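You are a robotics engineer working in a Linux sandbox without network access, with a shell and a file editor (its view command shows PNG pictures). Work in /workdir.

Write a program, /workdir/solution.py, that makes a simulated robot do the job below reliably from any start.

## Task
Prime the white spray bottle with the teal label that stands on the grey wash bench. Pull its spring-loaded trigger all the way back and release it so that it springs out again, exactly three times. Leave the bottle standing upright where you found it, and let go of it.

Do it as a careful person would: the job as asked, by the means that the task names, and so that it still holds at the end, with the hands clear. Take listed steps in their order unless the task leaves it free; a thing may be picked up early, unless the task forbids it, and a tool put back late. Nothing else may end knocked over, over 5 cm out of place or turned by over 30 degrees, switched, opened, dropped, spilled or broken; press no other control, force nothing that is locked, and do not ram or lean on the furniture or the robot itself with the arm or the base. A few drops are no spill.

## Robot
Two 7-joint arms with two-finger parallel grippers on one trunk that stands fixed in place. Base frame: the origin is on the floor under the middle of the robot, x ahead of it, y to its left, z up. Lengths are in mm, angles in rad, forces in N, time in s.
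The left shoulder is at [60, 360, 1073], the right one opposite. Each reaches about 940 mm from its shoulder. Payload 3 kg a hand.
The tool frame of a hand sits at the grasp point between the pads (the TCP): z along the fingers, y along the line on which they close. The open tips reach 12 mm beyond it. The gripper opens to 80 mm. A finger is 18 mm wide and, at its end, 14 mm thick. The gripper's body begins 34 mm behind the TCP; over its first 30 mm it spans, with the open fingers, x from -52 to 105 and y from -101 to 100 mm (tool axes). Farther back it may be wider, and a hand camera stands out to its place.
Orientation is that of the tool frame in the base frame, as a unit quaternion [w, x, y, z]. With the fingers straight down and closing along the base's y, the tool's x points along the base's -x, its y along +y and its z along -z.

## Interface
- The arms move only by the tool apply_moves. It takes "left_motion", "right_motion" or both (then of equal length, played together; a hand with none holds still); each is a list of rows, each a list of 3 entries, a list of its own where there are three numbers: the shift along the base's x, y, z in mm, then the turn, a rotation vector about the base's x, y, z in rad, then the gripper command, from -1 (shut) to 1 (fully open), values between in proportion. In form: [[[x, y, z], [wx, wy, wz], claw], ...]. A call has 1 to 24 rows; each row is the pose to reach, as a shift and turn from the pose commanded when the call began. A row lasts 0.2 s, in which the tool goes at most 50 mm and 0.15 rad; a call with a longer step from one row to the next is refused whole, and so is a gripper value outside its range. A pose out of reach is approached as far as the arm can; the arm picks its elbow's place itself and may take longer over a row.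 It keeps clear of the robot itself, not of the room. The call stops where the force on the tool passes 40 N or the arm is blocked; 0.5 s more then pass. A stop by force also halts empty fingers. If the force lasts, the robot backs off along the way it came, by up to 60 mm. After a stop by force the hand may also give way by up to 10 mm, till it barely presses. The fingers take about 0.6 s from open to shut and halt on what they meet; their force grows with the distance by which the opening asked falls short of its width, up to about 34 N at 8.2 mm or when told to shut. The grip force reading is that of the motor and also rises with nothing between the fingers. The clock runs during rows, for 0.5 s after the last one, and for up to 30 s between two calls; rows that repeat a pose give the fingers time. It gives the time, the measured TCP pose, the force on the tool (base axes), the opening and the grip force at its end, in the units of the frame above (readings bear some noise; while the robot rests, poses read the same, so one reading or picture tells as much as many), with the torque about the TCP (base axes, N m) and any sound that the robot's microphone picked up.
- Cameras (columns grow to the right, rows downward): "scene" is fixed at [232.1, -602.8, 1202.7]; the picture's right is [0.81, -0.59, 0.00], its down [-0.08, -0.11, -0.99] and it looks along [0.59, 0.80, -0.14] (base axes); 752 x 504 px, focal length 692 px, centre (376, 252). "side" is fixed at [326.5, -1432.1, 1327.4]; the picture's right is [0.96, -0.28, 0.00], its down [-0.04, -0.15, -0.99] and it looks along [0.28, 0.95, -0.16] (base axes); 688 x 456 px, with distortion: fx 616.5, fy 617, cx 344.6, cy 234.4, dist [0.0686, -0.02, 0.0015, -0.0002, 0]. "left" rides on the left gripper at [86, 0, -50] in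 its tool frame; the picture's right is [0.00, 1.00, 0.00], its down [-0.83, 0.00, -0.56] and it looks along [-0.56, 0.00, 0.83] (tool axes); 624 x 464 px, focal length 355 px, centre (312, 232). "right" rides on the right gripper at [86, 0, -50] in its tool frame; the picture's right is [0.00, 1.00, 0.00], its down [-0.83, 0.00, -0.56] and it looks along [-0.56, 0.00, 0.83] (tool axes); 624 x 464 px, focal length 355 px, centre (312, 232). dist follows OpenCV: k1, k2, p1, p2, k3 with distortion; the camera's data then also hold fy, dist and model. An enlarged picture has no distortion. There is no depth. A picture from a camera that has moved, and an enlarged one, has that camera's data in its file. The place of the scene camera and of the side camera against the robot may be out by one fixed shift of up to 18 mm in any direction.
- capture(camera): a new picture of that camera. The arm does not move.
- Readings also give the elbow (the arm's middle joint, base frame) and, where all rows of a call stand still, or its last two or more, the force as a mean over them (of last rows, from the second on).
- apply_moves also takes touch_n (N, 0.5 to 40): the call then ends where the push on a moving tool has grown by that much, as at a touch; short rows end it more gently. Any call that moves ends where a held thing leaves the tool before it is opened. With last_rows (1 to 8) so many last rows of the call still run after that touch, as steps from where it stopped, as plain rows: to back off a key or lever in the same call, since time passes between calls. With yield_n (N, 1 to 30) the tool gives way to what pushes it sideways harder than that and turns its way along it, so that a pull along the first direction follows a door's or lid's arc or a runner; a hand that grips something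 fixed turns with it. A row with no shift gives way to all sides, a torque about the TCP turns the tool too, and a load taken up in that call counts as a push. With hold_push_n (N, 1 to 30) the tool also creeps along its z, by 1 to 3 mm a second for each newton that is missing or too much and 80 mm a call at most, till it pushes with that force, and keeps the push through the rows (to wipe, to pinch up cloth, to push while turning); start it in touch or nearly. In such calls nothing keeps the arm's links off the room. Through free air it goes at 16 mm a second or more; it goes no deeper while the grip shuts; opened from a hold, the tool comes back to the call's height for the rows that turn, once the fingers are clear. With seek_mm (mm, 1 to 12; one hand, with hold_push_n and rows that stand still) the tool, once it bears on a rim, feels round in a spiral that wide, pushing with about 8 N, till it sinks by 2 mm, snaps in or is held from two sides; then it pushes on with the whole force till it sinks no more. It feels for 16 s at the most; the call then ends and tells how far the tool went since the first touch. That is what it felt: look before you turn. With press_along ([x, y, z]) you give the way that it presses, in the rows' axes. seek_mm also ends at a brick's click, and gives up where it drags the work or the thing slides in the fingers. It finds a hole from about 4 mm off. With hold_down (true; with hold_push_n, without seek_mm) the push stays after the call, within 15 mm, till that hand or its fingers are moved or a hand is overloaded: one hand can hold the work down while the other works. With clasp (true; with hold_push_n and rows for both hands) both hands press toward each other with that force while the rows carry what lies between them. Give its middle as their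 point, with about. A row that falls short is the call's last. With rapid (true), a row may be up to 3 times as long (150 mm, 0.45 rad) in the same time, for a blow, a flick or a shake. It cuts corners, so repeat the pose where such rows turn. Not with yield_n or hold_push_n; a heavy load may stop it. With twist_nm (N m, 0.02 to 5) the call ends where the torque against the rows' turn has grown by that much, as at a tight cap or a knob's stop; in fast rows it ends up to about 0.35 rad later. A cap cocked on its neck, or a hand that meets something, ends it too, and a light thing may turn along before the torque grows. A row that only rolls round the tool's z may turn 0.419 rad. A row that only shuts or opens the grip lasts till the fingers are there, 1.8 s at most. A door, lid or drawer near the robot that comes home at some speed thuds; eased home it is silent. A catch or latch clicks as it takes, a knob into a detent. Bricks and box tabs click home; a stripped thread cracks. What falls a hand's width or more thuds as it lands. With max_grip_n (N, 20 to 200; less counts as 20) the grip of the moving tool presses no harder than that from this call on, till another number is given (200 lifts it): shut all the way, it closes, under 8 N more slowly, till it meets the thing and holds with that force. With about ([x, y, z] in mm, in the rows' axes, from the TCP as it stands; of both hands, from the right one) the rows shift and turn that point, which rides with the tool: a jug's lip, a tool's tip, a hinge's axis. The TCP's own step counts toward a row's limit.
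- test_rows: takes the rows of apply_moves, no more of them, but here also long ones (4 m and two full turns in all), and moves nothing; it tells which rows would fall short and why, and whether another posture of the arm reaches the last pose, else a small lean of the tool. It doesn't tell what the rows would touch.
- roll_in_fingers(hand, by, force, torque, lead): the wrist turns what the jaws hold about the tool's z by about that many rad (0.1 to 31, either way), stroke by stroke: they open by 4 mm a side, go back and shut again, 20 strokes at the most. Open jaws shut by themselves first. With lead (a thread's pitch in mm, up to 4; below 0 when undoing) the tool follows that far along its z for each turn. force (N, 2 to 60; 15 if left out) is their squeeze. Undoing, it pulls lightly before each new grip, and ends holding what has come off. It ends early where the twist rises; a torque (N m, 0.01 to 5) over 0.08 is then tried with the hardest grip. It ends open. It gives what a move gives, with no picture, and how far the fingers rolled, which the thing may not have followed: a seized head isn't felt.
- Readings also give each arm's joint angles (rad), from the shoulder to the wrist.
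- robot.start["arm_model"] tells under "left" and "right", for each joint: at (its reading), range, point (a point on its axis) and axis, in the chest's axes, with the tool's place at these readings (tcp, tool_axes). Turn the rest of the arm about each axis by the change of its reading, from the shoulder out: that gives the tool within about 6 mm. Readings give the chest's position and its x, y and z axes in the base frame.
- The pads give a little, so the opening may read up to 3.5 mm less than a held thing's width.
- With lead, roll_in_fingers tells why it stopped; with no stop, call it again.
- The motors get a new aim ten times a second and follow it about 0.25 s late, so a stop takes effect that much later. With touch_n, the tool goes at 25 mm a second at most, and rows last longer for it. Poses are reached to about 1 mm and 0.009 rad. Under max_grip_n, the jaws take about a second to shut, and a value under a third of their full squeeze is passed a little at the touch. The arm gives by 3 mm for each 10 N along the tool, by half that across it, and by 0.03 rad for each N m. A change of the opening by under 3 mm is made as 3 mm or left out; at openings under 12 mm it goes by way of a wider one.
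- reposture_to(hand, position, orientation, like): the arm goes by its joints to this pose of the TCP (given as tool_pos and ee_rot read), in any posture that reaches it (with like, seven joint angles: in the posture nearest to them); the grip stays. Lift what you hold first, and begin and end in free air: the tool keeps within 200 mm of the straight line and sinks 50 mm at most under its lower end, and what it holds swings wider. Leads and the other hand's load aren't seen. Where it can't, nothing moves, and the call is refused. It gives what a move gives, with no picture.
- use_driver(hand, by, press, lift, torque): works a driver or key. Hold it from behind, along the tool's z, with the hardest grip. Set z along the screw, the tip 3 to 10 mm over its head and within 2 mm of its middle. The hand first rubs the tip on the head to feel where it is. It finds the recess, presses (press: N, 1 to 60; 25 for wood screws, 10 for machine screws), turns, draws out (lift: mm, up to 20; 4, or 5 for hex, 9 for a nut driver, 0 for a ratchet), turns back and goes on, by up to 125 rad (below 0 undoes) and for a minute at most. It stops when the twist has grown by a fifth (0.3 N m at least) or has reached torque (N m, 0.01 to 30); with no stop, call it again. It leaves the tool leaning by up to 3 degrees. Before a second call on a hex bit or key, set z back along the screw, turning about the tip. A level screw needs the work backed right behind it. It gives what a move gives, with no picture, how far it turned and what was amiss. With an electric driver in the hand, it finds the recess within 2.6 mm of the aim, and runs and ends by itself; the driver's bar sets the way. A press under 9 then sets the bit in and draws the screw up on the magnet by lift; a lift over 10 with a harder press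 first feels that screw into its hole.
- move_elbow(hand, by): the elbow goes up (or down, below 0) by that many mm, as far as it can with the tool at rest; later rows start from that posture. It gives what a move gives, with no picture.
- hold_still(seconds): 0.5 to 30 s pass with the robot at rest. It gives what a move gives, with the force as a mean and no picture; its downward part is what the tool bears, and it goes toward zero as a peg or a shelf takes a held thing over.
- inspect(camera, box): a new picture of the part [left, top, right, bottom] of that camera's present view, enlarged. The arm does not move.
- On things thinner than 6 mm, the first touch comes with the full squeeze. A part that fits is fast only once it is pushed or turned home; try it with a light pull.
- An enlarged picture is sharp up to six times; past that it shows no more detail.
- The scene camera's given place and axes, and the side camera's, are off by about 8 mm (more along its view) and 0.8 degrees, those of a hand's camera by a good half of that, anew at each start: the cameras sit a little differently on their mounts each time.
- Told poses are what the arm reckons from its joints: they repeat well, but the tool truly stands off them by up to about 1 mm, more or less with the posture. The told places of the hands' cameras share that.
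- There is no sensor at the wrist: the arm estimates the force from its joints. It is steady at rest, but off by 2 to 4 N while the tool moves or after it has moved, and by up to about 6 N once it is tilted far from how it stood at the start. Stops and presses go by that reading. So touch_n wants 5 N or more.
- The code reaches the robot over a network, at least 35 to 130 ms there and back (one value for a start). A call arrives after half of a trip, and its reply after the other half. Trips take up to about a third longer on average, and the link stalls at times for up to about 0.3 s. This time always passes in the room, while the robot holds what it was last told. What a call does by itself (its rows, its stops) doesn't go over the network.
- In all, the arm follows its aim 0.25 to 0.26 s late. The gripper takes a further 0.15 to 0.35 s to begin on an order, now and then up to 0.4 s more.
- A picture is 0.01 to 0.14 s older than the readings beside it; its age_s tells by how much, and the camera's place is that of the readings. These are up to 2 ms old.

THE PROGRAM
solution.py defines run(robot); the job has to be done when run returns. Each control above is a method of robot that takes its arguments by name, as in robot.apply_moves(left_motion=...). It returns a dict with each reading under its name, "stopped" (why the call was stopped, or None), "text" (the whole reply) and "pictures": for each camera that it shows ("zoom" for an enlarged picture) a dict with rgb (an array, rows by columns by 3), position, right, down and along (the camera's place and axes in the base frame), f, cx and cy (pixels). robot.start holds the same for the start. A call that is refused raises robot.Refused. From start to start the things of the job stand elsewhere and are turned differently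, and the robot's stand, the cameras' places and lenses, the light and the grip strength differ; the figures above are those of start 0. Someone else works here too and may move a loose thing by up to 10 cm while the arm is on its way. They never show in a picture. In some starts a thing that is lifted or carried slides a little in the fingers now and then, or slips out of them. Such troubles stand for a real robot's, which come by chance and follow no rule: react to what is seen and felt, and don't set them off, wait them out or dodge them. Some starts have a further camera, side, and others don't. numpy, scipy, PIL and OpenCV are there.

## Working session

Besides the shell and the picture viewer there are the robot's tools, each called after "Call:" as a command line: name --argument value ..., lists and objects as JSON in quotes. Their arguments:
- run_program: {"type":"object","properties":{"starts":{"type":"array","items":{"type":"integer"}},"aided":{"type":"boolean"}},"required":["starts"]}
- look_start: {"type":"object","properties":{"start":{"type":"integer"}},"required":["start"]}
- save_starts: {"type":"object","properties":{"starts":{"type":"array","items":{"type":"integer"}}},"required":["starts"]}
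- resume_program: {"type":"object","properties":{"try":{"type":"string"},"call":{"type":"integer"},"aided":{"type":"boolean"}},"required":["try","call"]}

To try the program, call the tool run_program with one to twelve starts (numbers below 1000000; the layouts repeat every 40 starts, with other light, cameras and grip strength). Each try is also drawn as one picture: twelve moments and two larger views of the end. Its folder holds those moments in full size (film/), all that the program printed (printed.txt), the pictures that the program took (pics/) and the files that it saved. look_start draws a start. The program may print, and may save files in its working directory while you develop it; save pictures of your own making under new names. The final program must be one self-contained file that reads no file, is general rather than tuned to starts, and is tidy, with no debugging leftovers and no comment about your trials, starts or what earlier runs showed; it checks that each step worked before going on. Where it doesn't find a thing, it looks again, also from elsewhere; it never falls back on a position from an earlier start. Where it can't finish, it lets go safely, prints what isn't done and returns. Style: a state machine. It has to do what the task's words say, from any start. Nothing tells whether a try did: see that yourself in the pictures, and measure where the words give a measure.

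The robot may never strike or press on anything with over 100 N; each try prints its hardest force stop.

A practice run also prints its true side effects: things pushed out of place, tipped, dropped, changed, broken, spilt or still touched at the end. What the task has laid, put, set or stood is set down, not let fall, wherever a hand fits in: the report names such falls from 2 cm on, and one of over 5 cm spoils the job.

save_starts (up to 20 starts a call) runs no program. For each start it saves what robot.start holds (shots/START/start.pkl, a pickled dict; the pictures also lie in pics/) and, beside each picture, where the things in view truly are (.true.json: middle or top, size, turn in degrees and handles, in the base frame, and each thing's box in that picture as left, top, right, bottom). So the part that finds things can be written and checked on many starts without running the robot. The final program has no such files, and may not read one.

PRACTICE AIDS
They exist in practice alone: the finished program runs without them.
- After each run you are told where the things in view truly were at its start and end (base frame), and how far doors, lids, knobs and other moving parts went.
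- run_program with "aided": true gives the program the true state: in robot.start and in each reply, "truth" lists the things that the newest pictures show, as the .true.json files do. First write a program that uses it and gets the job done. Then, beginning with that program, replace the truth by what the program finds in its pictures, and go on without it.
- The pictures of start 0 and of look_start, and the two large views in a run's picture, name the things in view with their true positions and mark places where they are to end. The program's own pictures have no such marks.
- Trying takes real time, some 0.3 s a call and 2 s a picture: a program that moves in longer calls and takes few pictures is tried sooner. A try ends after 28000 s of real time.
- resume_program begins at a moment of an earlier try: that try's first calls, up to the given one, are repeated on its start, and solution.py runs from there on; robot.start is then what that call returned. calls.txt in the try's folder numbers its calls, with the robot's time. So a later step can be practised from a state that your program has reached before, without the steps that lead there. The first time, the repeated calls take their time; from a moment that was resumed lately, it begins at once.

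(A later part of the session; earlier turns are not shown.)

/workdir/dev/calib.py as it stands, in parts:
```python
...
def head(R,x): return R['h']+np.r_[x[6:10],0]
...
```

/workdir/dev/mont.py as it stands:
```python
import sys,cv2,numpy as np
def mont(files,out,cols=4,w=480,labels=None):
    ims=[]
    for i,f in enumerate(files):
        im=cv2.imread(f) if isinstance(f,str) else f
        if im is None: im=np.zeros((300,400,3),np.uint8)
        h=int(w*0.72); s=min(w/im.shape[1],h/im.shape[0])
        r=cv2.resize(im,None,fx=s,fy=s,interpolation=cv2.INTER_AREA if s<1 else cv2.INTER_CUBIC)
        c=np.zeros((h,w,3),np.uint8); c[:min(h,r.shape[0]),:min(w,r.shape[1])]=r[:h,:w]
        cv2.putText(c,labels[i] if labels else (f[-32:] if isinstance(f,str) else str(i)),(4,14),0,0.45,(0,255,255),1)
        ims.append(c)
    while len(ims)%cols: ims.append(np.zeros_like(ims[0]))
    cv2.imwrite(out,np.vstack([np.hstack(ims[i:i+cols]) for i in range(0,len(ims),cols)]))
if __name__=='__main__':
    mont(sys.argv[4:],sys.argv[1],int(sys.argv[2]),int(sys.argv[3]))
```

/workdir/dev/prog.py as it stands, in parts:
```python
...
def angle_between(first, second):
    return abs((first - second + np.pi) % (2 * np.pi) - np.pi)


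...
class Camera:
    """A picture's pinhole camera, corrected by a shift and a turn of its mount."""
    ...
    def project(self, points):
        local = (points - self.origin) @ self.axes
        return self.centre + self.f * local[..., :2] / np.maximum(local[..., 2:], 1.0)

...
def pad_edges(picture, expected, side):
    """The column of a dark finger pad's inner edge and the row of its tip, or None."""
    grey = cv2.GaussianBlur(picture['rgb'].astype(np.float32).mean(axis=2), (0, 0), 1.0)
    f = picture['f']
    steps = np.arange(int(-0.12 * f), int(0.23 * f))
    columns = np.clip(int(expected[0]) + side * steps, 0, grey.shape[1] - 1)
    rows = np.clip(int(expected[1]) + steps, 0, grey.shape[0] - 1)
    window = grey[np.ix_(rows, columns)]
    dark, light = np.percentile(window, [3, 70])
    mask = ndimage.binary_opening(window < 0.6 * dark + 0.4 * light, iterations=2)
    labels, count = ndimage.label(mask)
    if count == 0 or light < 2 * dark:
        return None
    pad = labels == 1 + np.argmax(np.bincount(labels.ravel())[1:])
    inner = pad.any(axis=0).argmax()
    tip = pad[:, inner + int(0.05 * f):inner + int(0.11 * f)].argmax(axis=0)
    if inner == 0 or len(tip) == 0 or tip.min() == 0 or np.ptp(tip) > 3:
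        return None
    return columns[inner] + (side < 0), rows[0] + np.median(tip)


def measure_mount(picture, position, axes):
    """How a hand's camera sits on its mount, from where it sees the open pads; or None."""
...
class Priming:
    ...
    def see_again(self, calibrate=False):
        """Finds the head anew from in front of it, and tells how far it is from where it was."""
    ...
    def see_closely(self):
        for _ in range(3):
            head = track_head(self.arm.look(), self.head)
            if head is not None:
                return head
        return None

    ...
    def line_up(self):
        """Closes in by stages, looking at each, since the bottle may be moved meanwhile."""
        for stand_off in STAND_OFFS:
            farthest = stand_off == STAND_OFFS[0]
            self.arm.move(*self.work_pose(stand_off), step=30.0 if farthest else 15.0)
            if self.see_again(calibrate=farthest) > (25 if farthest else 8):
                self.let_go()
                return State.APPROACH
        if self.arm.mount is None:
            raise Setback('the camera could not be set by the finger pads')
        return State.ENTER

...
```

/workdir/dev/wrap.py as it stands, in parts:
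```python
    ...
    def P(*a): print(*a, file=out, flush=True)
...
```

```bash
cd /workdir && grep -B3 -A3 "MOUNT" runs/017_start15/out.txt | cut -c1-160; cat > dev/padchk.py <<'EOF'
import sys,pickle,glob,numpy as np,cv2
sys.path.insert(0,'/workdir/dev')
import prog as P
from scipy.spatial.transform import Rotation
def cases(pattern):
    for f in sorted(glob.glob(pattern)):
        try: L=pickle.load(open(f,'rb'))
        except Exception as e: continue
        k=0
        for st,r,last in L:
            if st in('approach','line_up') and 'right' in r['pictures']:
                yield f.split('/')[-2],st,r['pictures']['right'],np.array(last['right_tool_pos']),Rotation.from_quat(np.roll(last['right_ee_rot'],-1)).as_matrix()
if __name__=='__main__':
    for i,(n,st,pic,pos,ax) in enumerate(cases('/workdir/runs/017_start15/log.pkl')):
        cam=P.Camera(pic,np.zeros(6))
        e=[(cam.project(pos+ax@[-9,s*40.3,9.6])[0],cam.project(pos+ax@[2.5,s*47,12.7])[1]) for s in(-1,1)]
        print(n,st,np.round(e,1).tolist(),[P.pad_edges(pic,a,s) for a,s in zip(e,(-1,1))],P.measure_mount(pic,pos,ax))
        cv2.imwrite('/workdir/dev/pad%d.png'%i,pic['rgb'][...,::-1])
EOF
python3 dev/padchk.py && python3 dev/mont.py dev/padm.png 2 620 dev/pad0.png dev/pad1.png
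```

```text
    FIT [ 882.8  -17.7 1057.7] ov0.91 -7.1 11.3 -11.3 y-4.3 a-0.4
APPROACH
  reposture_to t7.3 [735.5, -123.4, 1144.3] w79.9 g0 F [0.0, 0.1, 2.0]   | 0.0 0.0 0.0 y0.0 a-0.0 tilt 0 [0.438, 0.201, -0.08, 1.873, 1.707, 0.326, -1.855]
    MOUNT None
    FIT [ 878.9  -20.2 1063.8] ov0.92 -6.1 6.9 -5.2 y0.5 a1.0
LINE_UP
  apply_moves  t9.7 [783.9, -95.6, 1065.8] w79.9 g0 F [-0.7, -0.2, 2.0]   | 0.0 0.0 0.0 y0.0 a-0.0 tilt 0 
    MOUNT [ 3.9  5.8 -8.1 -0.2  0.2  0.3]
    FIT [ 869.9  -20.9 1069.7] ov0.94 -0.2 0.0 0.7 y-0.5 a-0.3
  apply_moves  t11.7 [809.1, -59.2, 1071.7] w79.9 g0 F [-2.2, -1.0, 1.7]   | 0.0 0.0 0.0 y0.0 a-0.0 tilt 0 
    FIT [ 870.   -21.4 1069.3] ov0.95 -0.6 -0.3 0.3 y-0.3 a-0.1
017_start15 approach [[174.9, 352.6], [451.1, 352.2]] [(np.int64(171), np.float64(323.0)), None] None
017_start15 line_up [[174.0, 350.7], [450.3, 350.3]] [(np.int64(171), np.float64(322.5)), (np.int64(427), np.float64(320.0))] [ 3.89580613e+00  5.77901518e+00 -8.07101837e+00 -3.72535501e-03
  3.54537075e-03  5.43309966e-03]
017_start15 line_up [[174.6, 351.6], [451.4, 351.2]] [(np.int64(171), np.float64(322.0)), (np.int64(427), np.float64(320.0))] [ 4.09537367e+00  6.01677292e+00 -8.26004683e+00 -3.86764824e-03
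  3.52448435e-03  4.10327011e-03]
017_start15 line_up [[176.0, 350.3], [453.5, 349.7]] [(np.int64(171), np.float64(323.0)), (np.int64(427), np.float64(320.0))] [ 4.59617097e+00  5.42896507e+00 -8.53198646e+00 -3.54543825e-03
  4.15884988e-03  6.24645956e-03]
```

View /workdir/dev/padm.png

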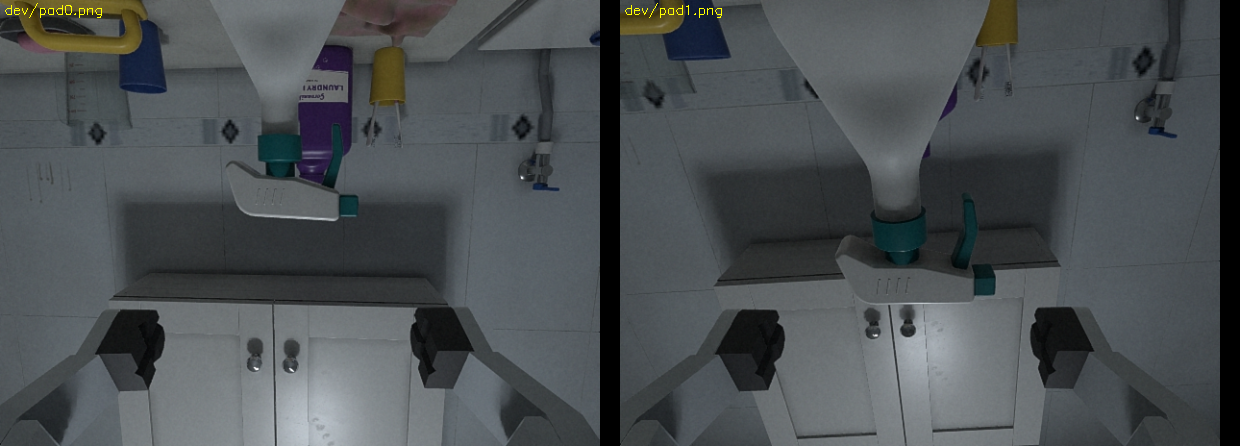

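```bash
cd /workdir && cat > dev/padchk2.py <<'EOF'
import sys; sys.path.insert(0,'/workdir/dev')
from padchk import *
from scipy import ndimage
rows_=[];tiles=[]
seenn={}
for n,st,pic,pos,ax in cases('/workdir/runs/01[12367]_*/log.pkl'):
    k=seenn[n]=seenn.get(n,-1)+1
    cam=P.Camera(pic,np.zeros(6))
    e=[(cam.project(pos+ax@[-9,s*40.3,9.6])[0],cam.project(pos+ax@[2.5,s*47,12.7])[1]) for s in(-1,1)]
    got=[P.pad_edges(pic,a,s) for a,s in zip(e,(-1,1))]
    m=P.measure_mount(pic,pos,ax)
    if m is None: print('none',n,st,k,got)
    for a,g,s in zip(e,got,(-1,1)):
        if g is not None: rows_.append(((g[0]-a[0])*s/pic['f'],(g[1]-a[1])/pic['f']))
        else:
            grey=cv2.GaussianBlur(pic['rgb'].astype(np.float32).mean(axis=2),(0,0),1.0); f=pic['f']
            steps=np.arange(int(-0.12*f),int(0.23*f))
            w=grey[np.ix_(np.clip(int(a[1])+steps,0,grey.shape[0]-1),np.clip(int(a[0])+s*steps,0,grey.shape[1]-1))]
            dark,light=np.percentile(w,[3,70]); mask=ndimage.binary_opening(w<0.6*dark+0.4*light,iterations=2)
            print(dark,light)
            tiles.append(cv2.resize(np.hstack([np.clip(w*2,0,255),mask*255]).astype(np.uint8),(600,300),interpolation=0))
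r=np.array(rows_); print(len(r),r.min(0),r.max(0),r.std(0),r.mean(0))
if tiles: cv2.imwrite('/workdir/dev/padm.png',np.vstack(tiles[:4]))
EOF
python3 dev/padchk2.py
```

```text
none 011_start41 line_up 3 [None, (np.int64(453), np.float64(340.0))]
12.863580360412598 99.51308898925781
none 012_start52 line_up 3 [None, (np.int64(441), np.float64(322.0))]
20.104977416992185 129.757568359375
none 013_start102 line_up 3 [None, (np.int64(446), np.float64(325.0))]
19.58738754272461 128.83025512695312
none 013_start103 line_up 3 [None, (np.int64(473), np.float64(333.0))]
18.607251892089845 121.89565734863277
none 013_start107 line_up 3 [None, (np.int64(450), np.float64(332.0))]
14.62074047088623 112.00855407714843
none 013_start110 line_up 3 [None, (np.int64(445), np.float64(356.0))]
13.80988883972168 106.19166717529296
none 017_start15 approach 0 [(np.int64(171), np.float64(323.0)), None]
17.188996810913086 109.08365173339843
none 017_start8 line_up 3 [None, (np.int64(447), np.float64(344.0))]
12.459441146850585 79.42462310791015
384 [-0.08368444 -0.09762224] [0.11785921 0.06255917] [0.03844537 0.03479555] [-0.00012693 -0.01569   ]
```

View /workdir/dev/padm.png

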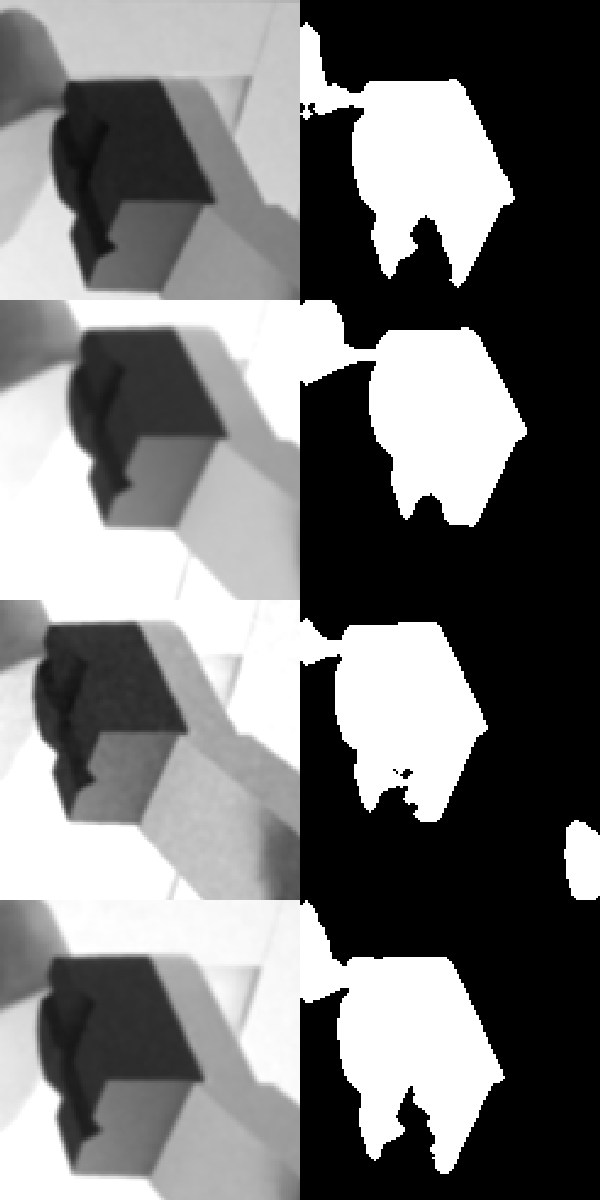

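```bash
cd /workdir && cat > dev/padchk3.py <<'EOF'
import sys; sys.path.insert(0,'/workdir/dev')
from padchk import *
from scipy import ndimage
import collections
def pad_edges(picture, expected, side, lo, hi, it, mix):
    grey = cv2.GaussianBlur(picture['rgb'].astype(np.float32).mean(axis=2), (0, 0), 1.0)
    f = picture['f']
    steps = np.arange(int(lo * f), int(hi * f))
    columns = np.clip(int(expected[0]) + side * steps, 0, grey.shape[1] - 1)
    rows = np.clip(int(expected[1]) + steps, 0, grey.shape[0] - 1)
    window = grey[np.ix_(rows, columns)]
    dark, light = np.percentile(window, [3, 70])
    mask = ndimage.binary_opening(window < (1-mix) * dark + mix * light, iterations=it)
    labels, count = ndimage.label(mask)
    if count == 0 or light < 2 * dark: return None
    pad = labels == 1 + np.argmax(np.bincount(labels.ravel())[1:])
    inner = pad.any(axis=0).argmax()
    tip = pad[:, inner + int(0.05 * f):inner + int(0.11 * f)].argmax(axis=0)
    if inner == 0 or len(tip) == 0 or tip.min() == 0 or np.ptp(tip) > 3: return None
    return columns[inner] + (side < 0), rows[0] + np.median(tip)
C=[];seenn={}
for n,st,pic,pos,ax in cases('/workdir/runs/01[12367]_*/log.pkl'):
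    if n.startswith('017') and n not in('017_start15','017_start13','017_start17'): continue
    k=seenn[n]=seenn.get(n,-1)+1
    if k>3: continue
    cam=P.Camera(pic,np.zeros(6))
    e=[(cam.project(pos+ax@[-9,s*40.3,9.6])[0],cam.project(pos+ax@[2.5,s*47,12.7])[1]) for s in(-1,1)]
    for a,s in zip(e,(-1,1)): C.append((n,k,s,pic,a))
ref=collections.defaultdict(list)
for n,k,s,pic,a in C:
    g=pad_edges(pic,a,s,-.12,.23,2,.4)
    if g is not None: ref[n,s].append(g)
ref={k:np.median(v,axis=0) for k,v in ref.items()}
for cfg in [(-.12,.23,2,.4),(-.16,.28,2,.4),(-.16,.28,4,.4),(-.16,.28,3,.3),(-.16,.28,4,.3),(-.16,.28,5,.3),(-.16,.28,4,.25)]:
    none=collections.Counter();bad=collections.Counter();d=[]
    for n,k,s,pic,a in C:
        g=pad_edges(pic,a,s,*cfg)
        if g is None: none[k]+=1;continue
        x=(np.array(g)-ref[n,s])*[s,1]; d.append(x)
        if np.abs(x).max()>2.5: bad[k]+=1
    d=np.array(d); print(cfg,'none',dict(none),'bad',dict(bad),'bias',d.mean(0).round(2),'sd',d.std(0).round(2),'max',np.abs(d).max(0),len(C))
EOF
python3 dev/padchk3.py
```

```text
(-0.12, 0.23, 2, 0.4) none {3: 6, 0: 1} bad {} bias [-0.04  0.02] sd [0.23 0.22] max [1. 1.] 304
(-0.16, 0.28, 2, 0.4) none {3: 10, 0: 1} bad {} bias [-0.05 -0.01] sd [0.26 0.23] max [1. 1.] 304
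(-0.16, 0.28, 4, 0.4) none {3: 3, 0: 1} bad {} bias [-0.05 -0.01] sd [0.26 0.23] max [1. 1.] 304
(-0.16, 0.28, 3, 0.3) none {} bad {} bias [0.17 0.36] sd [0.36 0.47] max [1. 1.] 304
(-0.16, 0.28, 4, 0.3) none {} bad {} bias [0.17 0.36] sd [0.36 0.47] max [1. 1.] 304
(-0.16, 0.28, 5, 0.3) none {} bad {} bias [0.17 0.36] sd [0.36 0.47] max [1. 1.] 304
(-0.16, 0.28, 4, 0.25) none {} bad {} bias [0.36 0.52] sd [0.47 0.48] max [1. 1.] 304
```

```bash
cd /workdir && python3 - <<'EOF'
p='dev/prog.py'
s=open(p).read()
def rep(a,b):
    global s
    assert s.count(a)==1,(s.count(a),a)
    s=s.replace(a,b)
rep("steps = np.arange(int(-0.12 * f), int(0.23 * f))","steps = np.arange(int(-0.16 * f), int(0.28 * f))")
rep("window < 0.6 * dark + 0.4 * light, iterations=2)","window < 0.7 * dark + 0.3 * light, iterations=4)")
rep("""            if self.see_again(calibrate=farthest) > (25 if farthest else 8):
""","""            moved = self.see_again(calibrate=farthest or self.arm.mount is None)
            if moved > (25 if farthest else 8):
""")
open(p,'w').write(s)
EOF
cp dev/prog.py solution.py && python3 -m pyflakes solution.py 2>/dev/null; python3 -c "import solution"; awk 'length>105{print FILENAME": "FNR": "length}' solution.py; sed -n '/^# -* the job/,$p' solution.py
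```

```text
solution.py: 436: 108
solution.py: 582: 106
# ---------------------------------------------------------------- the job

LOOKOUT_PITCH, VIEW_PITCH, WORK_PITCH = np.radians([50, 25, 10])
WORK_ROLL = np.radians(3)                       # keeps the rear finger under the shroud's tail
VIEW_DISTANCE, CLEAR_DISTANCE = 200.0, 150.0
STAND_OFFS = (120.0, 70.0, 45.0)
READY_OPENING = 70.0
SQUEEZE_N = 30


class State(Enum):
    SEARCH = auto()
    APPROACH = auto()
    LINE_UP = auto()
    ENTER = auto()
    CENTRE = auto()
    PULL = auto()
    RELEASE = auto()
    WITHDRAW = auto()
    CHECK = auto()
    RECOVER = auto()
    GIVE_UP = auto()
    END = auto()


MOST_VISITS = {State.APPROACH: 10, State.PULL: PULLS_WANTED + 3, State.RECOVER: 4}


class Priming:
    """The state machine. Each state is a method that returns the next state."""

    def __init__(self, robot):
        self.robot = robot
        self.arms = {name: Arm(robot, name) for name in SIDE_OF}
        self.arm = None             # the arm at work; the other one is parked
        self.head = None            # where the head was last seen
        self.found_at = None        # where it stood before it was first touched
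        self.quarter = None         # the turn from the nozzle's bearing to the hand's
        self.around_head = False    # whether the jaws are around the head
        self.pulls = 0
        self.trouble = None

    def run(self):
        state, visits = State.SEARCH, Counter()
        while state is not State.END:
            visits[state] += 1
            if visits[state] > MOST_VISITS.get(state, np.inf):
                state = State.GIVE_UP
            try:
                state = getattr(self, state.name.lower())()
            except (Setback, self.robot.Refused) as setback:
                self.trouble = '%s: %s' % (state.name, setback)
                print('Setback in', self.trouble)
                state = State.END if state is State.GIVE_UP else State.RECOVER

    # ---- helpers

    def use(self, name):
        if self.arm is not self.arms[name]:
            self.arms['left' if name == 'right' else 'right'].park()
            self.arm = self.arms[name]

    def work_pose(self, stand_off=0.0):
        """The pose with the jaws around the head, or that far level behind it."""
        bearing = self.head[3] + self.quarter
        axes = turn(WORK_ROLL * level(self.head[3] - np.pi / 2)) @ tool_axes(bearing, WORK_PITCH)
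        return grasp_point(self.head) - stand_off * level(bearing), axes

    def see_again(self, calibrate=False):
        """Finds the head anew from in front of it, and tells how far it is from where it was."""
        for _ in range(2):
            head = find_head(self.arm.look(calibrate))
            if head is not None:
                moved = np.linalg.norm(head[:3] - self.head[:3]) + 50 * angle_between(head[3], self.head[3])
                self.head = head
                return moved
        raise Setback('the bottle is not in view')

    def see_closely(self):
        for _ in range(3):
            head = track_head(self.arm.look(), self.head)
            if head is not None:
                return head
        return None

    def centre_jaws(self):
        """Brings the open jaws to equal gaps from collar and trigger; tells whether that worked."""
        for _ in range(5):
            head = self.see_closely()
            if head is None:
                return False
            self.head = head
            if np.linalg.norm(grasp_point(head) - self.arm.position) < 2.0:
                return True
            self.arm.move(grasp_point(head), self.arm.axes, step=4.0)
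        return False

    def back_away(self, distance, step):
        ahead = self.arm.axes[:, 2] * [1, 1, 0]
        self.arm.move(self.arm.position - distance * ahead / np.linalg.norm(ahead), self.arm.axes, step)

    def slide_out(self):
        self.back_away(20.0, step=4.0)
        self.back_away(40.0, step=8.0)
        self.around_head = False
        self.back_away(CLEAR_DISTANCE - 60.0, step=25.0)

    def let_go(self):
        """Opens the jaws and takes the hand away from the bottle, wherever it is."""
        if self.around_head:
            self.arm.set_jaws(OPEN)
            self.arm.wait(1.0)
            with suppress(Setback):
                self.centre_jaws()
            self.slide_out()
        elif self.head is not None:
            distance = np.linalg.norm(grasp_point(self.head) - self.arm.position)
            if distance < CLEAR_DISTANCE - 10:
                self.back_away(CLEAR_DISTANCE - distance, step=25.0)

    # ---- states

    def search(self):
        for name in ('right', 'left'):
            self.use(name)
            for place, bearings in LOOKOUTS:
                for bearing in bearings:
                    self.arm.move(self.arm.own(place), tool_axes(self.arm.side * bearing, LOOKOUT_PITCH))
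                    self.head = find_head(self.arm.look())
                    if self.head is not None:
                        return State.APPROACH
        self.trouble = 'no upright spray bottle was found'
        return State.GIVE_UP

    def approach(self):
        """Faces the head's flank, with the arm and from the side that point most straight at it."""
        def straightness(choice):
            way = self.head[:3] - self.arms[choice[0]].own(SHOULDER)
            return way @ level(self.head[3] + choice[1]) / np.linalg.norm(way)

        name, self.quarter = max(((name, quarter) for name in self.arms
                                  for quarter in (-np.pi / 2, np.pi / 2)), key=straightness)
        self.use(name)
        axes = tool_axes(self.head[3] + self.quarter, VIEW_PITCH)
        self.arm.swing_to(grasp_point(self.head) - VIEW_DISTANCE * axes[:, 2], axes)
        if self.see_again(calibrate=True) > 50:
            return State.APPROACH
        return State.LINE_UP if self.pulls < PULLS_WANTED else State.CHECK

    def line_up(self):
        """Closes in by stages, looking at each, since the bottle may be moved meanwhile."""
        for stand_off in STAND_OFFS:
            farthest = stand_off == STAND_OFFS[0]
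            self.arm.move(*self.work_pose(stand_off), step=30.0 if farthest else 15.0)
            moved = self.see_again(calibrate=farthest or self.arm.mount is None)
            if moved > (25 if farthest else 8):
                self.let_go()
                return State.APPROACH
        if self.arm.mount is None:
            raise Setback('the camera could not be set by the finger pads')
        return State.ENTER

    def enter(self):
        if not self.arm.reaches(*self.work_pose()):
            raise Setback('the bottle is out of reach')
        if self.pulls == 0:
            self.found_at = self.head
        self.arm.move(*self.work_pose(STAND_OFFS[-1] - 5), step=6.0)
        self.around_head = True
        self.arm.move(*self.work_pose(), step=6.0)
        return State.CENTRE

    def centre(self):
        if not self.centre_jaws():
            raise Setback('the head is not between the jaws')
        if self.head[4] > FULL_PULL / 4:
            raise Setback('the trigger has not sprung out')
        return State.PULL if self.pulls < PULLS_WANTED else State.WITHDRAW

    def pull(self):
        """Shuts the jaws in one go, the hand giving way so that the collar stays where it is."""
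        self.arm.set_jaws(READY_OPENING)
        shift = -(SPAN_OUT - SPAN_PULLED) / 2 * level(self.head[3])
        clicks = self.arm.clicks
        self.arm.play([(0.4 * shift, np.zeros(3), READY_OPENING), (shift, np.zeros(3), SHUT)],
                      max_grip_n=SQUEEZE_N)
        if self.arm.reply['stopped']:
            self.arm.set_jaws(SHUT)
        self.arm.wait(0.8)
        seen = self.see_closely()
        looks_short = seen is not None and seen[4] < 0.85 * FULL_PULL
        if self.arm.clicks > clicks or (abs(self.arm.opening - SPAN_PULLED) < 3 and not looks_short):
            self.pulls += 1
            print('Pull %d: jaws at %.1f mm' % (self.pulls, self.arm.opening))
        else:
            self.trouble = 'the trigger did not go all the way back'
            print('Not counted:', self.trouble)
        return State.RELEASE

    def release(self):
        self.arm.set_jaws(OPEN)
        if self.arm.opening < OPEN - 3:
            raise Setback('the jaws did not open')
        self.arm.move(*self.work_pose(), step=6.0)
        self.arm.wait(0.5)
        return State.CENTRE

    def withdraw(self):
        self.slide_out()
        return State.CHECK

    def check(self):
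        self.see_again()
        seen = self.see_closely()
        if seen is None or seen[4] > FULL_PULL / 4:
            raise Setback('the trigger is not seen to be out')
        shift = self.head[:3] - self.found_at[:3]
        turned = angle_between(self.head[3], self.found_at[3])
        if abs(shift[2]) > 8 or np.linalg.norm(shift) > 30 or turned > 0.35:
            print('Not done: the trigger was pulled %d times, but the bottle is %.0f mm and %.0f degrees '
                  'from where it stood.' % (self.pulls, np.linalg.norm(shift), np.degrees(turned)))
        else:
            print('Done: %d pulls; the bottle stands free, %.0f mm from where it stood.'
                  % (self.pulls, np.linalg.norm(shift)))
        return State.END

    def recover(self):
        self.let_go()
        return State.SEARCH

    def give_up(self):
        print('Not done: %d of %d pulls were made (%s).' % (self.pulls, PULLS_WANTED, self.trouble))
        self.let_go()
        return State.END


def run(robot):
    Priming(robot).run()
```

```bash
cd /workdir && cat runs/01[45]_*/out.txt | awk '{print $3,$5,$6}' | sort | uniq -c; grep -h -B1 -A1 click runs/01[367]_*/out.txt | grep -E "click" | awk '{print $1}' | sort | uniq -c
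python3 - <<'EOF'
p='/workdir/dev/prog.py'
s=open(p).read()
def rep(a,b):
    global s
    assert s.count(a)==1,(s.count(a),a)
    s=s.replace(a,b)
rep("""                moved = np.linalg.norm(head[:3] - self.head[:3]) + 50 * angle_between(head[3], self.head[3])
                self.head = head
                return moved
""","""                before, self.head = self.head, head
                return np.linalg.norm(head[:3] - before[:3]) + 50 * angle_between(head[3], before[3])
""")
rep("""            print('Not done: the trigger was pulled %d times, but the bottle is %.0f mm and %.0f degrees '
                  'from where it stood.' % (self.pulls, np.linalg.norm(shift), np.degrees(turned)))
""","""            print('Not done: after %d pulls the bottle is %.0f mm and %.0f degrees from where it stood.'
                  % (self.pulls, np.linalg.norm(shift), np.degrees(turned)))
""")
rep("""    def see_closely(self):
""","""    def see_closely(self):
        \"\"\"The head near its last place, with its trigger's angle; or None.\"\"\"
""")
open(p,'w').write(s)
EOF
cp dev/prog.py solution.py && python3 -c "import solution" && md5sum solution.py
```

```text
      1 1 15 20
      1 1 17 20
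      1 1 18 20
      2 1 19 20
    280 1 20 20
     87 apply_moves
f97ffd09984f3907119b64dbc082ff8f  solution.py
```

Call:
run_program --starts '[200,201,202,203,204,205,206,207,208,209,210,211]'

```text
start 200: the program ran to its end; ended at 57 s after 46 calls; force stops 0; side effects: none; picture: runs/018_start200/film.png
truly, at the start (base frame, mm): spray bottle trigger middle [842.0, 6.0, 1085.0], turned to -0.0 degrees (shut 0.0, open 20.0); washing machine start button middle [578.0, 246.0, 760.0], slid to -0.0 (shut 0.0, open 2.0); washing machine power button middle [504.0, 320.0, 760.0], slid to -0.0 (shut 0.0, open 2.0); spray bottle middle [868.0, -19.0, 995.0], turned -45.0 degrees; hand towel middle [587.0, 615.0, 861.0], its own corners [[343.0, 560.0, 853.0], [349.0, 554.0, 859.0], [351.0, 549.0, 864.0], [359.0, 567.0, 870.0]], 26% lying open; washing machine program dial middle [389.0, 424.0, 776.0], turned to -0.0 degrees (shut 0.0, open 315.0); face cloth middle [996.0, 228.0, 869.0], its own corners [[1011.0, 409.0, 863.0], [825.0, 216.0, 863.0], [1007.0, 76.0, 863.0], [1159.0, 203.0, 863.0]], 73% lying open
truly, at the end (base frame, mm): spray bottle trigger middle [837.0, 11.0, 1085.0], turned to -0.0 degrees (shut 0.0, open 20.0); spray bottle middle [863.0, -15.0, 995.0], turned -45.0 degrees; nail brush middle [1068.0, -7.0, 877.0], turned -35.0 degrees; washing machine program dial middle [389.0, 424.0, 776.0], turned to -0.0 degrees (shut 0.0, open 315.0); washing machine power button middle [504.0, 320.0, 760.0], slid to -0.0 (shut 0.0, open 2.0)
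truly, parts that move: spray bottle trigger turns from 0 (shut) to 20 (open) degrees: -0 at the start, -0 to 20 on the way, -0 at the end; washing machine start button slides from 0 (shut) to 2 (open) mm: -0 at the start, -0 to -0 on the way, -0 at the end; washing machine power button slides from 0 (shut) to 2 (open) mm: -0 at the start, -0 to -0 on the way, -0 at the end; washing machine program dial turns from 0 (shut) to 315 (open) degrees: -0 at the start, -0 to -0 on the way, -0 at the end
Pull 1: jaws at 53.6 mm
Pull 2: jaws at 53.6 mm
Pull 3: jaws at 53.6 mm
Done: 3 pulls; the bottle stands free, 7 mm from where it stood.

start 201: the program ran to its end; ended at 55 s after 46 calls; force stops 0; side effects: none; picture: runs/018_start201/film.png
truly, at the start (base frame, mm): spray bottle trigger middle [807.0, -29.0, 1085.0], turned to -0.0 degrees (shut 0.0, open 20.0); washing machine start button middle [543.0, 211.0, 760.0], slid to -0.0 (shut 0.0, open 2.0); washing machine power button middle [469.0, 285.0, 760.0], slid to -0.0 (shut 0.0, open 2.0); spray bottle middle [833.0, -55.0, 995.0], turned -45.0 degrees; washing machine program dial middle [353.0, 389.0, 776.0], turned to -0.0 degrees (shut 0.0, open 315.0); hand towel middle [552.0, 580.0, 861.0], its own corners [[307.0, 525.0, 853.0], [314.0, 519.0, 859.0], [315.0, 514.0, 864.0], [323.0, 532.0, 870.0]], 26% lying open
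truly, at the end (base frame, mm): spray bottle trigger middle [802.0, -26.0, 1085.0], turned to -0.0 degrees (shut 0.0, open 20.0); spray bottle middle [828.0, -52.0, 995.0], turned -45.0 degrees; nail brush middle [1032.0, -42.0, 877.0], turned -35.0 degrees; hand towel middle [552.0, 580.0, 861.0], its own corners [[307.0, 525.0, 853.0], [314.0, 519.0, 859.0], [315.0, 514.0, 864.0], [323.0, 532.0, 870.0]], 26% lying open; washing machine program dial middle [353.0, 389.0, 776.0], turned to -0.0 degrees (shut 0.0, open 315.0); washing machine power button middle [469.0, 285.0, 760.0], slid to -0.0 (shut 0.0, open 2.0)
truly, parts that move: spray bottle trigger turns from 0 (shut) to 20 (open) degrees: -0 at the start, -0 to 20 on the way, -0 at the end; washing machine start button slides from 0 (shut) to 2 (open) mm: -0 at the start, -0 to -0 on the way, -0 at the end; washing machine power button slides from 0 (shut) to 2 (open) mm: -0 at the start, -0 to -0 on the way, -0 at the end; washing machine program dial turns from 0 (shut) to 315 (open) degrees: -0 at the start, -0 to -0 on the way, -0 at the end
Pull 1: jaws at 53.8 mm
Pull 2: jaws at 53.5 mm
Pull 3: jaws at 53.8 mm
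Done: 3 pulls; the bottle stands free, 4 mm from where it stood.

start 202: the program ran to its end; ended at 56 s after 44 calls; force stops 0; side effects: none; picture: runs/018_start202/film.png
truly, at the start (base frame, mm): spray bottle trigger middle [877.0, -29.0, 1085.0], turned to -0.0 degrees (shut 0.0, open 20.0); washing machine start button middle [614.0, 211.0, 760.0], slid to -0.0 (shut 0.0, open 2.0); spray bottle middle [903.0, -55.0, 995.0], turned -45.0 degrees; washing machine power button middle [539.0, 285.0, 760.0], slid to -0.0 (shut 0.0, open 2.0)
truly, at the end (base frame, mm): spray bottle trigger middle [875.0, -28.0, 1085.0], turned to -0.0 degrees (shut 0.0, open 20.0); spray bottle middle [901.0, -53.0, 995.0], turned -45.0 degrees; nail brush middle [1103.0, -42.0, 877.0], turned -35.0 degrees; washing machine program dial middle [424.0, 389.0, 776.0], turned to -0.0 degrees (shut 0.0, open 315.0); hand towel middle [623.0, 580.0, 861.0], its own corners [[378.0, 525.0, 853.0], [385.0, 519.0, 859.0], [386.0, 514.0, 864.0], [394.0, 532.0, 870.0]], 26% lying open
truly, parts that move: spray bottle trigger turns from 0 (shut) to 20 (open) degrees: -0 at the start, -0 to 20 on the way, -0 at the end; washing machine start button slides from 0 (shut) to 2 (open) mm: -0 at the start, -0 to -0 on the way, -0 at the end; washing machine power button slides from 0 (shut) to 2 (open) mm: -0 at the start, -0 to -0 on the way, -0 at the end; washing machine program dial turns from 0 (shut) to 315 (open) degrees: -0 at the start, -0 to -0 on the way, -0 at the end
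Pull 1: jaws at 53.3 mm
Pull 2: jaws at 53.4 mm
Pull 3: jaws at 53.0 mm
Done: 3 pulls; the bottle stands free, 3 mm from where it stood.

start 203: the program ran to its end; ended at 56 s after 46 calls; force stops 0; side effects: none; picture: runs/018_start203/film.png
truly, at the start (base frame, mm): spray bottle trigger middle [842.0, 6.0, 1085.0], turned to -0.0 degrees (shut 0.0, open 20.0); washing machine start button middle [578.0, 246.0, 760.0], slid to -0.0 (shut 0.0, open 2.0); washing machine power button middle [504.0, 320.0, 760.0], slid to -0.0 (shut 0.0, open 2.0); washing machine program dial middle [389.0, 424.0, 776.0], turned to -0.0 degrees (shut 0.0, open 315.0)
truly, at the end (base frame, mm): spray bottle trigger middle [839.0, 9.0, 1085.0], turned to -0.0 degrees (shut 0.0, open 20.0); spray bottle middle [865.0, -17.0, 995.0], turned -45.0 degrees; nail brush middle [1068.0, -7.0, 877.0], turned -35.0 degrees; washing machine program dial middle [389.0, 424.0, 776.0], turned to -0.0 degrees (shut 0.0, open 315.0); washing machine power button middle [504.0, 320.0, 760.0], slid to -0.0 (shut 0.0, open 2.0)
truly, parts that move: spray bottle trigger turns from 0 (shut) to 20 (open) degrees: -0 at the start, -0 to 20 on the way, -0 at the end; washing machine start button slides from 0 (shut) to 2 (open) mm: -0 at the start, -0 to -0 on the way, -0 at the end; washing machine power button slides from 0 (shut) to 2 (open) mm: -0 at the start, -0 to -0 on the way, -0 at the end; washing machine program dial turns from 0 (shut) to 315 (open) degrees: -0 at the start, -0 to -0 on the way, -0 at the end
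Pull 1: jaws at 53.6 mm
Pull 2: jaws at 53.4 mm
Pull 3: jaws at 53.6 mm
Done: 3 pulls; the bottle stands free, 4 mm from where it stood.

start 204: the program ran to its end; ended at 60 s after 46 calls; force stops 0; side effects: none; picture: runs/018_start204/film.png
truly, at the start (base frame, mm): spray bottle trigger middle [842.0, 6.0, 1085.0], turned to -0.0 degrees (shut 0.0, open 20.0); washing machine start button middle [578.0, 246.0, 760.0], slid to -0.0 (shut 0.0, open 2.0); spray bottle middle [868.0, -19.0, 995.0], turned -45.0 degrees; washing machine power button middle [504.0, 320.0, 760.0], slid to -0.0 (shut 0.0, open 2.0); face cloth middle [996.0, 228.0, 869.0], its own corners [[1011.0, 409.0, 863.0], [825.0, 216.0, 863.0], [1007.0, 76.0, 863.0], [1159.0, 203.0, 863.0]], 73% lying open
truly, at the end (base frame, mm): spray bottle trigger middle [838.0, 9.0, 1085.0], turned to -0.0 degrees (shut 0.0, open 20.0); spray bottle middle [864.0, -16.0, 995.0], turned -45.0 degrees; nail brush middle [1068.0, -7.0, 877.0], turned -35.0 degrees; washing machine program dial middle [389.0, 424.0, 776.0], turned to -0.0 degrees (shut 0.0, open 315.0); washing machine power button middle [504.0, 320.0, 760.0], slid to -0.0 (shut 0.0, open 2.0)
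truly, parts that move: spray bottle trigger turns from 0 (shut) to 20 (open) degrees: -0 at the start, -0 to 20 on the way, -0 at the end; washing machine start button slides from 0 (shut) to 2 (open) mm: -0 at the start, -0 to -0 on the way, -0 at the end; washing machine power button slides from 0 (shut) to 2 (open) mm: -0 at the start, -0 to -0 on the way, -0 at the end; washing machine program dial turns from 0 (shut) to 315 (open) degrees: -0 at the start, -0 to -0 on the way, -0 at the end
Pull 1: jaws at 53.4 mm
Pull 2: jaws at 53.4 mm
Pull 3: jaws at 53.6 mm
Done: 3 pulls; the bottle stands free, 5 mm from where it stood.

start 205: the program ran to its end; ended at 56 s after 50 calls; force stops 0; side effects: none; picture: runs/018_start205/film.png
truly, at the start (base frame, mm): spray bottle trigger middle [842.0, 77.0, 1085.0], turned to -0.0 degrees (shut 0.0, open 20.0); washing machine start button middle [578.0, 317.0, 760.0], slid to -0.0 (shut 0.0, open 2.0); spray bottle middle [868.0, 51.0, 995.0], turned -45.0 degrees
truly, at the end (base frame, mm): spray bottle trigger middle [836.0, 81.0, 1085.0], turned to -0.0 degrees (shut 0.0, open 20.0); spray bottle middle [862.0, 55.0, 995.0], turned -45.0 degrees; nail brush middle [1068.0, 64.0, 877.0], turned -35.0 degrees
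truly, parts that move: spray bottle trigger turns from 0 (shut) to 20 (open) degrees: -0 at the start, -0 to 20 on the way, -0 at the end; washing machine start button slides from 0 (shut) to 2 (open) mm: -0 at the start, -0 to -0 on the way, -0 at the end
Pull 1: jaws at 53.4 mm
Pull 2: jaws at 53.5 mm
Pull 3: jaws at 53.4 mm
Done: 3 pulls; the bottle stands free, 7 mm from where it stood.

start 206: the program ran to its end; ended at 57 s after 48 calls; force stops 0; side effects: none; picture: runs/018_start206/film.png
truly, at the start (base frame, mm): spray bottle trigger middle [842.0, 77.0, 1085.0], turned to -0.0 degrees (shut 0.0, open 20.0); washing machine start button middle [578.0, 317.0, 760.0], slid to -0.0 (shut 0.0, open 2.0); washing machine power button middle [504.0, 391.0, 760.0], slid to -0.0 (shut 0.0, open 2.0); hand towel middle [587.0, 686.0, 861.0], its own corners [[342.0, 631.0, 853.0], [349.0, 625.0, 859.0], [350.0, 620.0, 864.0], [359.0, 638.0, 870.0]], 26% lying open; washing machine program dial middle [389.0, 495.0, 776.0], turned to -0.0 degrees (shut 0.0, open 315.0); spray bottle middle [868.0, 51.0, 995.0], turned -45.0 degrees
truly, at the end (base frame, mm): spray bottle trigger middle [837.0, 83.0, 1085.0], turned to -0.0 degrees (shut 0.0, open 20.0); spray bottle middle [863.0, 57.0, 995.0], turned -45.0 degrees; nail brush middle [1068.0, 64.0, 877.0], turned -35.0 degrees; washing machine power button middle [504.0, 391.0, 760.0], slid to -0.0 (shut 0.0, open 2.0)
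truly, parts that move: spray bottle trigger turns from 0 (shut) to 20 (open) degrees: -0 at the start, -0 to 20 on the way, -0 at the end; washing machine start button slides from 0 (shut) to 2 (open) mm: -0 at the start, -0 to -0 on the way, -0 at the end; washing machine power button slides from 0 (shut) to 2 (open) mm: -0 at the start, -0 to -0 on the way, -0 at the end; washing machine program dial turns from 0 (shut) to 315 (open) degrees: -0 at the start, -0 to -0 on the way, -0 at the end
Pull 1: jaws at 53.3 mm
Pull 2: jaws at 53.6 mm
Pull 3: jaws at 53.6 mm
Done: 3 pulls; the bottle stands free, 7 mm from where it stood.

start 207: the program ran to its end; ended at 52 s after 44 calls; force stops 0; side effects: none; picture: runs/018_start207/film.png
truly, at the start (base frame, mm): spray bottle trigger middle [877.0, -29.0, 1085.0], turned to -0.0 degrees (shut 0.0, open 20.0); washing machine power button middle [539.0, 285.0, 760.0], slid to -0.0 (shut 0.0, open 2.0)
truly, at the end (base frame, mm): spray bottle trigger middle [876.0, -28.0, 1085.0], turned to -0.0 degrees (shut 0.0, open 20.0); spray bottle middle [902.0, -54.0, 995.0], turned -45.0 degrees; nail brush middle [1103.0, -42.0, 877.0], turned -35.0 degrees; washing machine program dial middle [424.0, 389.0, 776.0], turned to -0.0 degrees (shut 0.0, open 315.0); hand towel middle [622.0, 580.0, 861.0], its own corners [[378.0, 525.0, 853.0], [385.0, 519.0, 859.0], [386.0, 514.0, 864.0], [394.0, 532.0, 870.0]], 26% lying open
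truly, parts that move: spray bottle trigger turns from 0 (shut) to 20 (open) degrees: -0 at the start, -0 to 20 on the way, -0 at the end; washing machine power button slides from 0 (shut) to 2 (open) mm: -0 at the start, -0 to -0 on the way, -0 at the end; washing machine program dial turns from 0 (shut) to 315 (open) degrees: -0 at the start, -0 to -0 on the way, -0 at the end
Pull 1: jaws at 53.7 mm
Pull 2: jaws at 53.7 mm
Pull 3: jaws at 53.4 mm
Done: 3 pulls; the bottle stands free, 1 mm from where it stood.

start 208: the program ran to its end; ended at 58 s after 46 calls; force stops 0; side effects: none; picture: runs/018_start208/film.png
truly, at the start (base frame, mm): spray bottle trigger middle [807.0, -29.0, 1085.0], turned to -0.0 degrees (shut 0.0, open 20.0); washing machine start button middle [543.0, 211.0, 760.0], slid to -0.0 (shut 0.0, open 2.0); washing machine power button middle [469.0, 285.0, 760.0], slid to -0.0 (shut 0.0, open 2.0); spray bottle middle [833.0, -55.0, 995.0], turned -45.0 degrees; washing machine program dial middle [353.0, 389.0, 776.0], turned to -0.0 degrees (shut 0.0, open 315.0)
truly, at the end (base frame, mm): spray bottle trigger middle [807.0, -31.0, 1085.0], turned to -0.0 degrees (shut 0.0, open 20.0); spray bottle middle [834.0, -56.0, 995.0], turned -44.0 degrees; nail brush middle [1032.0, -42.0, 877.0], turned -35.0 degrees; hand towel middle [552.0, 580.0, 861.0], its own corners [[307.0, 525.0, 853.0], [314.0, 519.0, 859.0], [315.0, 514.0, 864.0], [323.0, 532.0, 870.0]], 26% lying open; washing machine program dial middle [353.0, 389.0, 776.0], turned to -0.0 degrees (shut 0.0, open 315.0); washing machine power button middle [469.0, 285.0, 760.0], slid to -0.0 (shut 0.0, open 2.0)
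truly, parts that move: spray bottle trigger turns from 0 (shut) to 20 (open) degrees: -0 at the start, -0 to 20 on the way, -0 at the end; washing machine start button slides from 0 (shut) to 2 (open) mm: -0 at the start, -0 to -0 on the way, -0 at the end; washing machine power button slides from 0 (shut) to 2 (open) mm: -0 at the start, -0 to -0 on the way, -0 at the end; washing machine program dial turns from 0 (shut) to 315 (open) degrees: -0 at the start, -0 to -0 on the way, -0 at the end
Pull 1: jaws at 53.6 mm
Pull 2: jaws at 53.6 mm
Pull 3: jaws at 53.4 mm
Done: 3 pulls; the bottle stands free, 2 mm from where it stood.

start 209: the program ran to its end; ended at 62 s after 46 calls; force stops 0; side effects: none; picture: runs/018_start209/film.png
truly, at the start (base frame, mm): spray bottle trigger middle [842.0, 7.0, 1085.0], turned to -0.0 degrees (shut 0.0, open 20.0); washing machine start button middle [578.0, 246.0, 760.0], slid to -0.0 (shut 0.0, open 2.0); washing machine power button middle [504.0, 320.0, 760.0], slid to -0.0 (shut 0.0, open 2.0); spray bottle middle [868.0, -19.0, 995.0], turned -45.0 degrees; washing machine program dial middle [389.0, 424.0, 776.0], turned to -0.0 degrees (shut 0.0, open 315.0)
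truly, at the end (base frame, mm): spray bottle trigger middle [838.0, 9.0, 1085.0], turned to -0.0 degrees (shut 0.0, open 20.0); spray bottle middle [864.0, -17.0, 995.0], turned -45.0 degrees; nail brush middle [1068.0, -7.0, 877.0], turned -35.0 degrees; washing machine program dial middle [389.0, 424.0, 776.0], turned to -0.0 degrees (shut 0.0, open 315.0); washing machine power button middle [504.0, 320.0, 760.0], slid to -0.0 (shut 0.0, open 2.0)
truly, parts that move: spray bottle trigger turns from 0 (shut) to 20 (open) degrees: -0 at the start, -0 to 20 on the way, -0 at the end; washing machine start button slides from 0 (shut) to 2 (open) mm: -0 at the start, -0 to -0 on the way, -0 at the end; washing machine power button slides from 0 (shut) to 2 (open) mm: -0 at the start, -0 to -0 on the way, -0 at the end; washing machine program dial turns from 0 (shut) to 315 (open) degrees: -0 at the start, -0 to -0 on the way, -0 at the end
Pull 1: jaws at 53.6 mm
Pull 2: jaws at 53.4 mm
Pull 3: jaws at 53.4 mm
Done: 3 pulls; the bottle stands free, 4 mm from where it stood.

start 210: the program ran to its end; ended at 60 s after 46 calls; force stops 0; side effects: none; picture: runs/018_start210/film.png
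truly, at the start (base frame, mm): spray bottle trigger middle [807.0, 42.0, 1085.0], turned to -0.0 degrees (shut 0.0, open 20.0); washing machine start button middle [543.0, 281.0, 760.0], slid to -0.0 (shut 0.0, open 2.0); washing machine power button middle [469.0, 356.0, 760.0], slid to -0.0 (shut 0.0, open 2.0); spray bottle middle [833.0, 16.0, 995.0], turned -45.0 degrees; washing machine program dial middle [353.0, 459.0, 776.0], turned to -0.0 degrees (shut 0.0, open 315.0); hand towel middle [552.0, 651.0, 861.0], its own corners [[307.0, 595.0, 853.0], [314.0, 590.0, 859.0], [315.0, 585.0, 864.0], [323.0, 603.0, 870.0]], 26% lying open
truly, at the end (base frame, mm): spray bottle trigger middle [806.0, 42.0, 1085.0], turned to -0.0 degrees (shut 0.0, open 20.0); spray bottle middle [832.0, 16.0, 995.0], turned -45.0 degrees; nail brush middle [1032.0, 28.0, 877.0], turned -35.0 degrees; washing machine power button middle [469.0, 356.0, 760.0], slid to -0.0 (shut 0.0, open 2.0); washing machine program dial middle [353.0, 459.0, 776.0], turned to -0.0 degrees (shut 0.0, open 315.0)
truly, parts that move: spray bottle trigger turns from 0 (shut) to 20 (open) degrees: -0 at the start, -0 to 20 on the way, -0 at the end; washing machine start button slides from 0 (shut) to 2 (open) mm: -0 at the start, -0 to -0 on the way, -0 at the end; washing machine power button slides from 0 (shut) to 2 (open) mm: -0 at the start, -0 to -0 on the way, -0 at the end; washing machine program dial turns from 0 (shut) to 315 (open) degrees: -0 at the start, -0 to -0 on the way, -0 at the end
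Pull 1: jaws at 53.6 mm
Pull 2: jaws at 53.3 mm
Pull 3: jaws at 53.6 mm
Done: 3 pulls; the bottle stands free, 1 mm from where it stood.

start 211: the program ran to its end; ended at 54 s after 44 calls; force stops 0; side effects: none; picture: runs/018_start211/film.png
truly, at the start (base frame, mm): spray bottle trigger middle [842.0, -64.0, 1085.0], turned to -0.0 degrees (shut 0.0, open 20.0); washing machine start button middle [578.0, 175.0, 760.0], slid to -0.0 (shut 0.0, open 2.0); washing machine power button middle [504.0, 249.0, 760.0], slid to -0.0 (shut 0.0, open 2.0); spray bottle middle [868.0, -90.0, 995.0], turned -45.0 degrees; washing machine program dial middle [389.0, 353.0, 776.0], turned to -0.0 degrees (shut 0.0, open 315.0)
truly, at the end (base frame, mm): spray bottle trigger middle [840.0, -62.0, 1085.0], turned to -0.0 degrees (shut 0.0, open 20.0); spray bottle middle [866.0, -88.0, 995.0], turned -45.0 degrees; nail brush middle [1068.0, -78.0, 877.0], turned -35.0 degrees; hand towel middle [587.0, 545.0, 861.0], its own corners [[342.0, 489.0, 853.0], [349.0, 484.0, 859.0], [350.0, 479.0, 864.0], [359.0, 496.0, 870.0]], 26% lying open; washing machine program dial middle [389.0, 353.0, 776.0], turned to -0.0 degrees (shut 0.0, open 315.0)
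truly, parts that move: spray bottle trigger turns from 0 (shut) to 20 (open) degrees: -0 at the start, -0 to 20 on the way, -0 at the end; washing machine start button slides from 0 (shut) to 2 (open) mm: -0 at the start, -0 to -0 on the way, -0 at the end; washing machine power button slides from 0 (shut) to 2 (open) mm: -0 at the start, -0 to -0 on the way, -0 at the end; washing machine program dial turns from 0 (shut) to 315 (open) degrees: -0 at the start, -0 to -0 on the way, -0 at the end
Pull 1: jaws at 53.6 mm
Pull 2: jaws at 53.6 mm
Pull 3: jaws at 53.6 mm
Done: 3 pulls; the bottle stands free, 2 mm from where it stood.
```

```bash
cd /workdir && ls runs/018_start205 runs/018_start205/pics | head -60; cat runs/018_start205/calls.txt | cut -c1-140 | sed -n 14,50p
```

```text
runs/018_start205:
calls.txt
film
film.png
pics
printed.txt
solution.py

runs/018_start205/pics:
000_left.json
000_left.png
000_right.json
000_right.png
000_scene.json
000_scene.png
003_right.json
003_right.png
006_right.json
006_right.png
008_right.json
008_right.png
011_right.json
011_right.png
013_right.json
013_right.png
018_right.json
018_right.png
023_right.json
023_right.png
027_right.json
027_right.png
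029_right.json
029_right.png
034_right.json
034_right.png
039_right.json
039_right.png
041_right.json
041_right.png
046_right.json
046_right.png
051_right.json
051_right.png
053_right.json
053_right.png
058_right.json
058_right.png
059_right.json
059_right.png
14 18.7 s apply_moves
15 18.7 s capture
16 20.4 s apply_moves
17 22.5 s apply_moves
18 23.8 s hold_still
19 23.9 s capture
20 25.5 s apply_moves
21 26.2 s apply_moves
22 27.2 s hold_still
23 27.3 s capture
24 28.6 s apply_moves
25 28.7 s capture
26 30.4 s apply_moves
27 32.0 s apply_moves
28 33.3 s hold_still
29 33.4 s capture
30 35.2 s apply_moves
31 35.9 s apply_moves
32 37.0 s hold_still
33 37.0 s capture
34 38.4 s apply_moves
35 38.4 s capture
36 40.3 s apply_moves
37 42.0 s apply_moves
38 43.4 s hold_still
39 43.4 s capture
40 45.4 s apply_moves
41 46.1 s apply_moves
42 47.1 s hold_still
43 47.2 s capture
44 48.6 s apply_moves
45 48.7 s capture
46 51.0 s apply_moves
47 52.7 s apply_moves
48 54.1 s apply_moves
49 54.1 s capture
50 55.5 s capture
```

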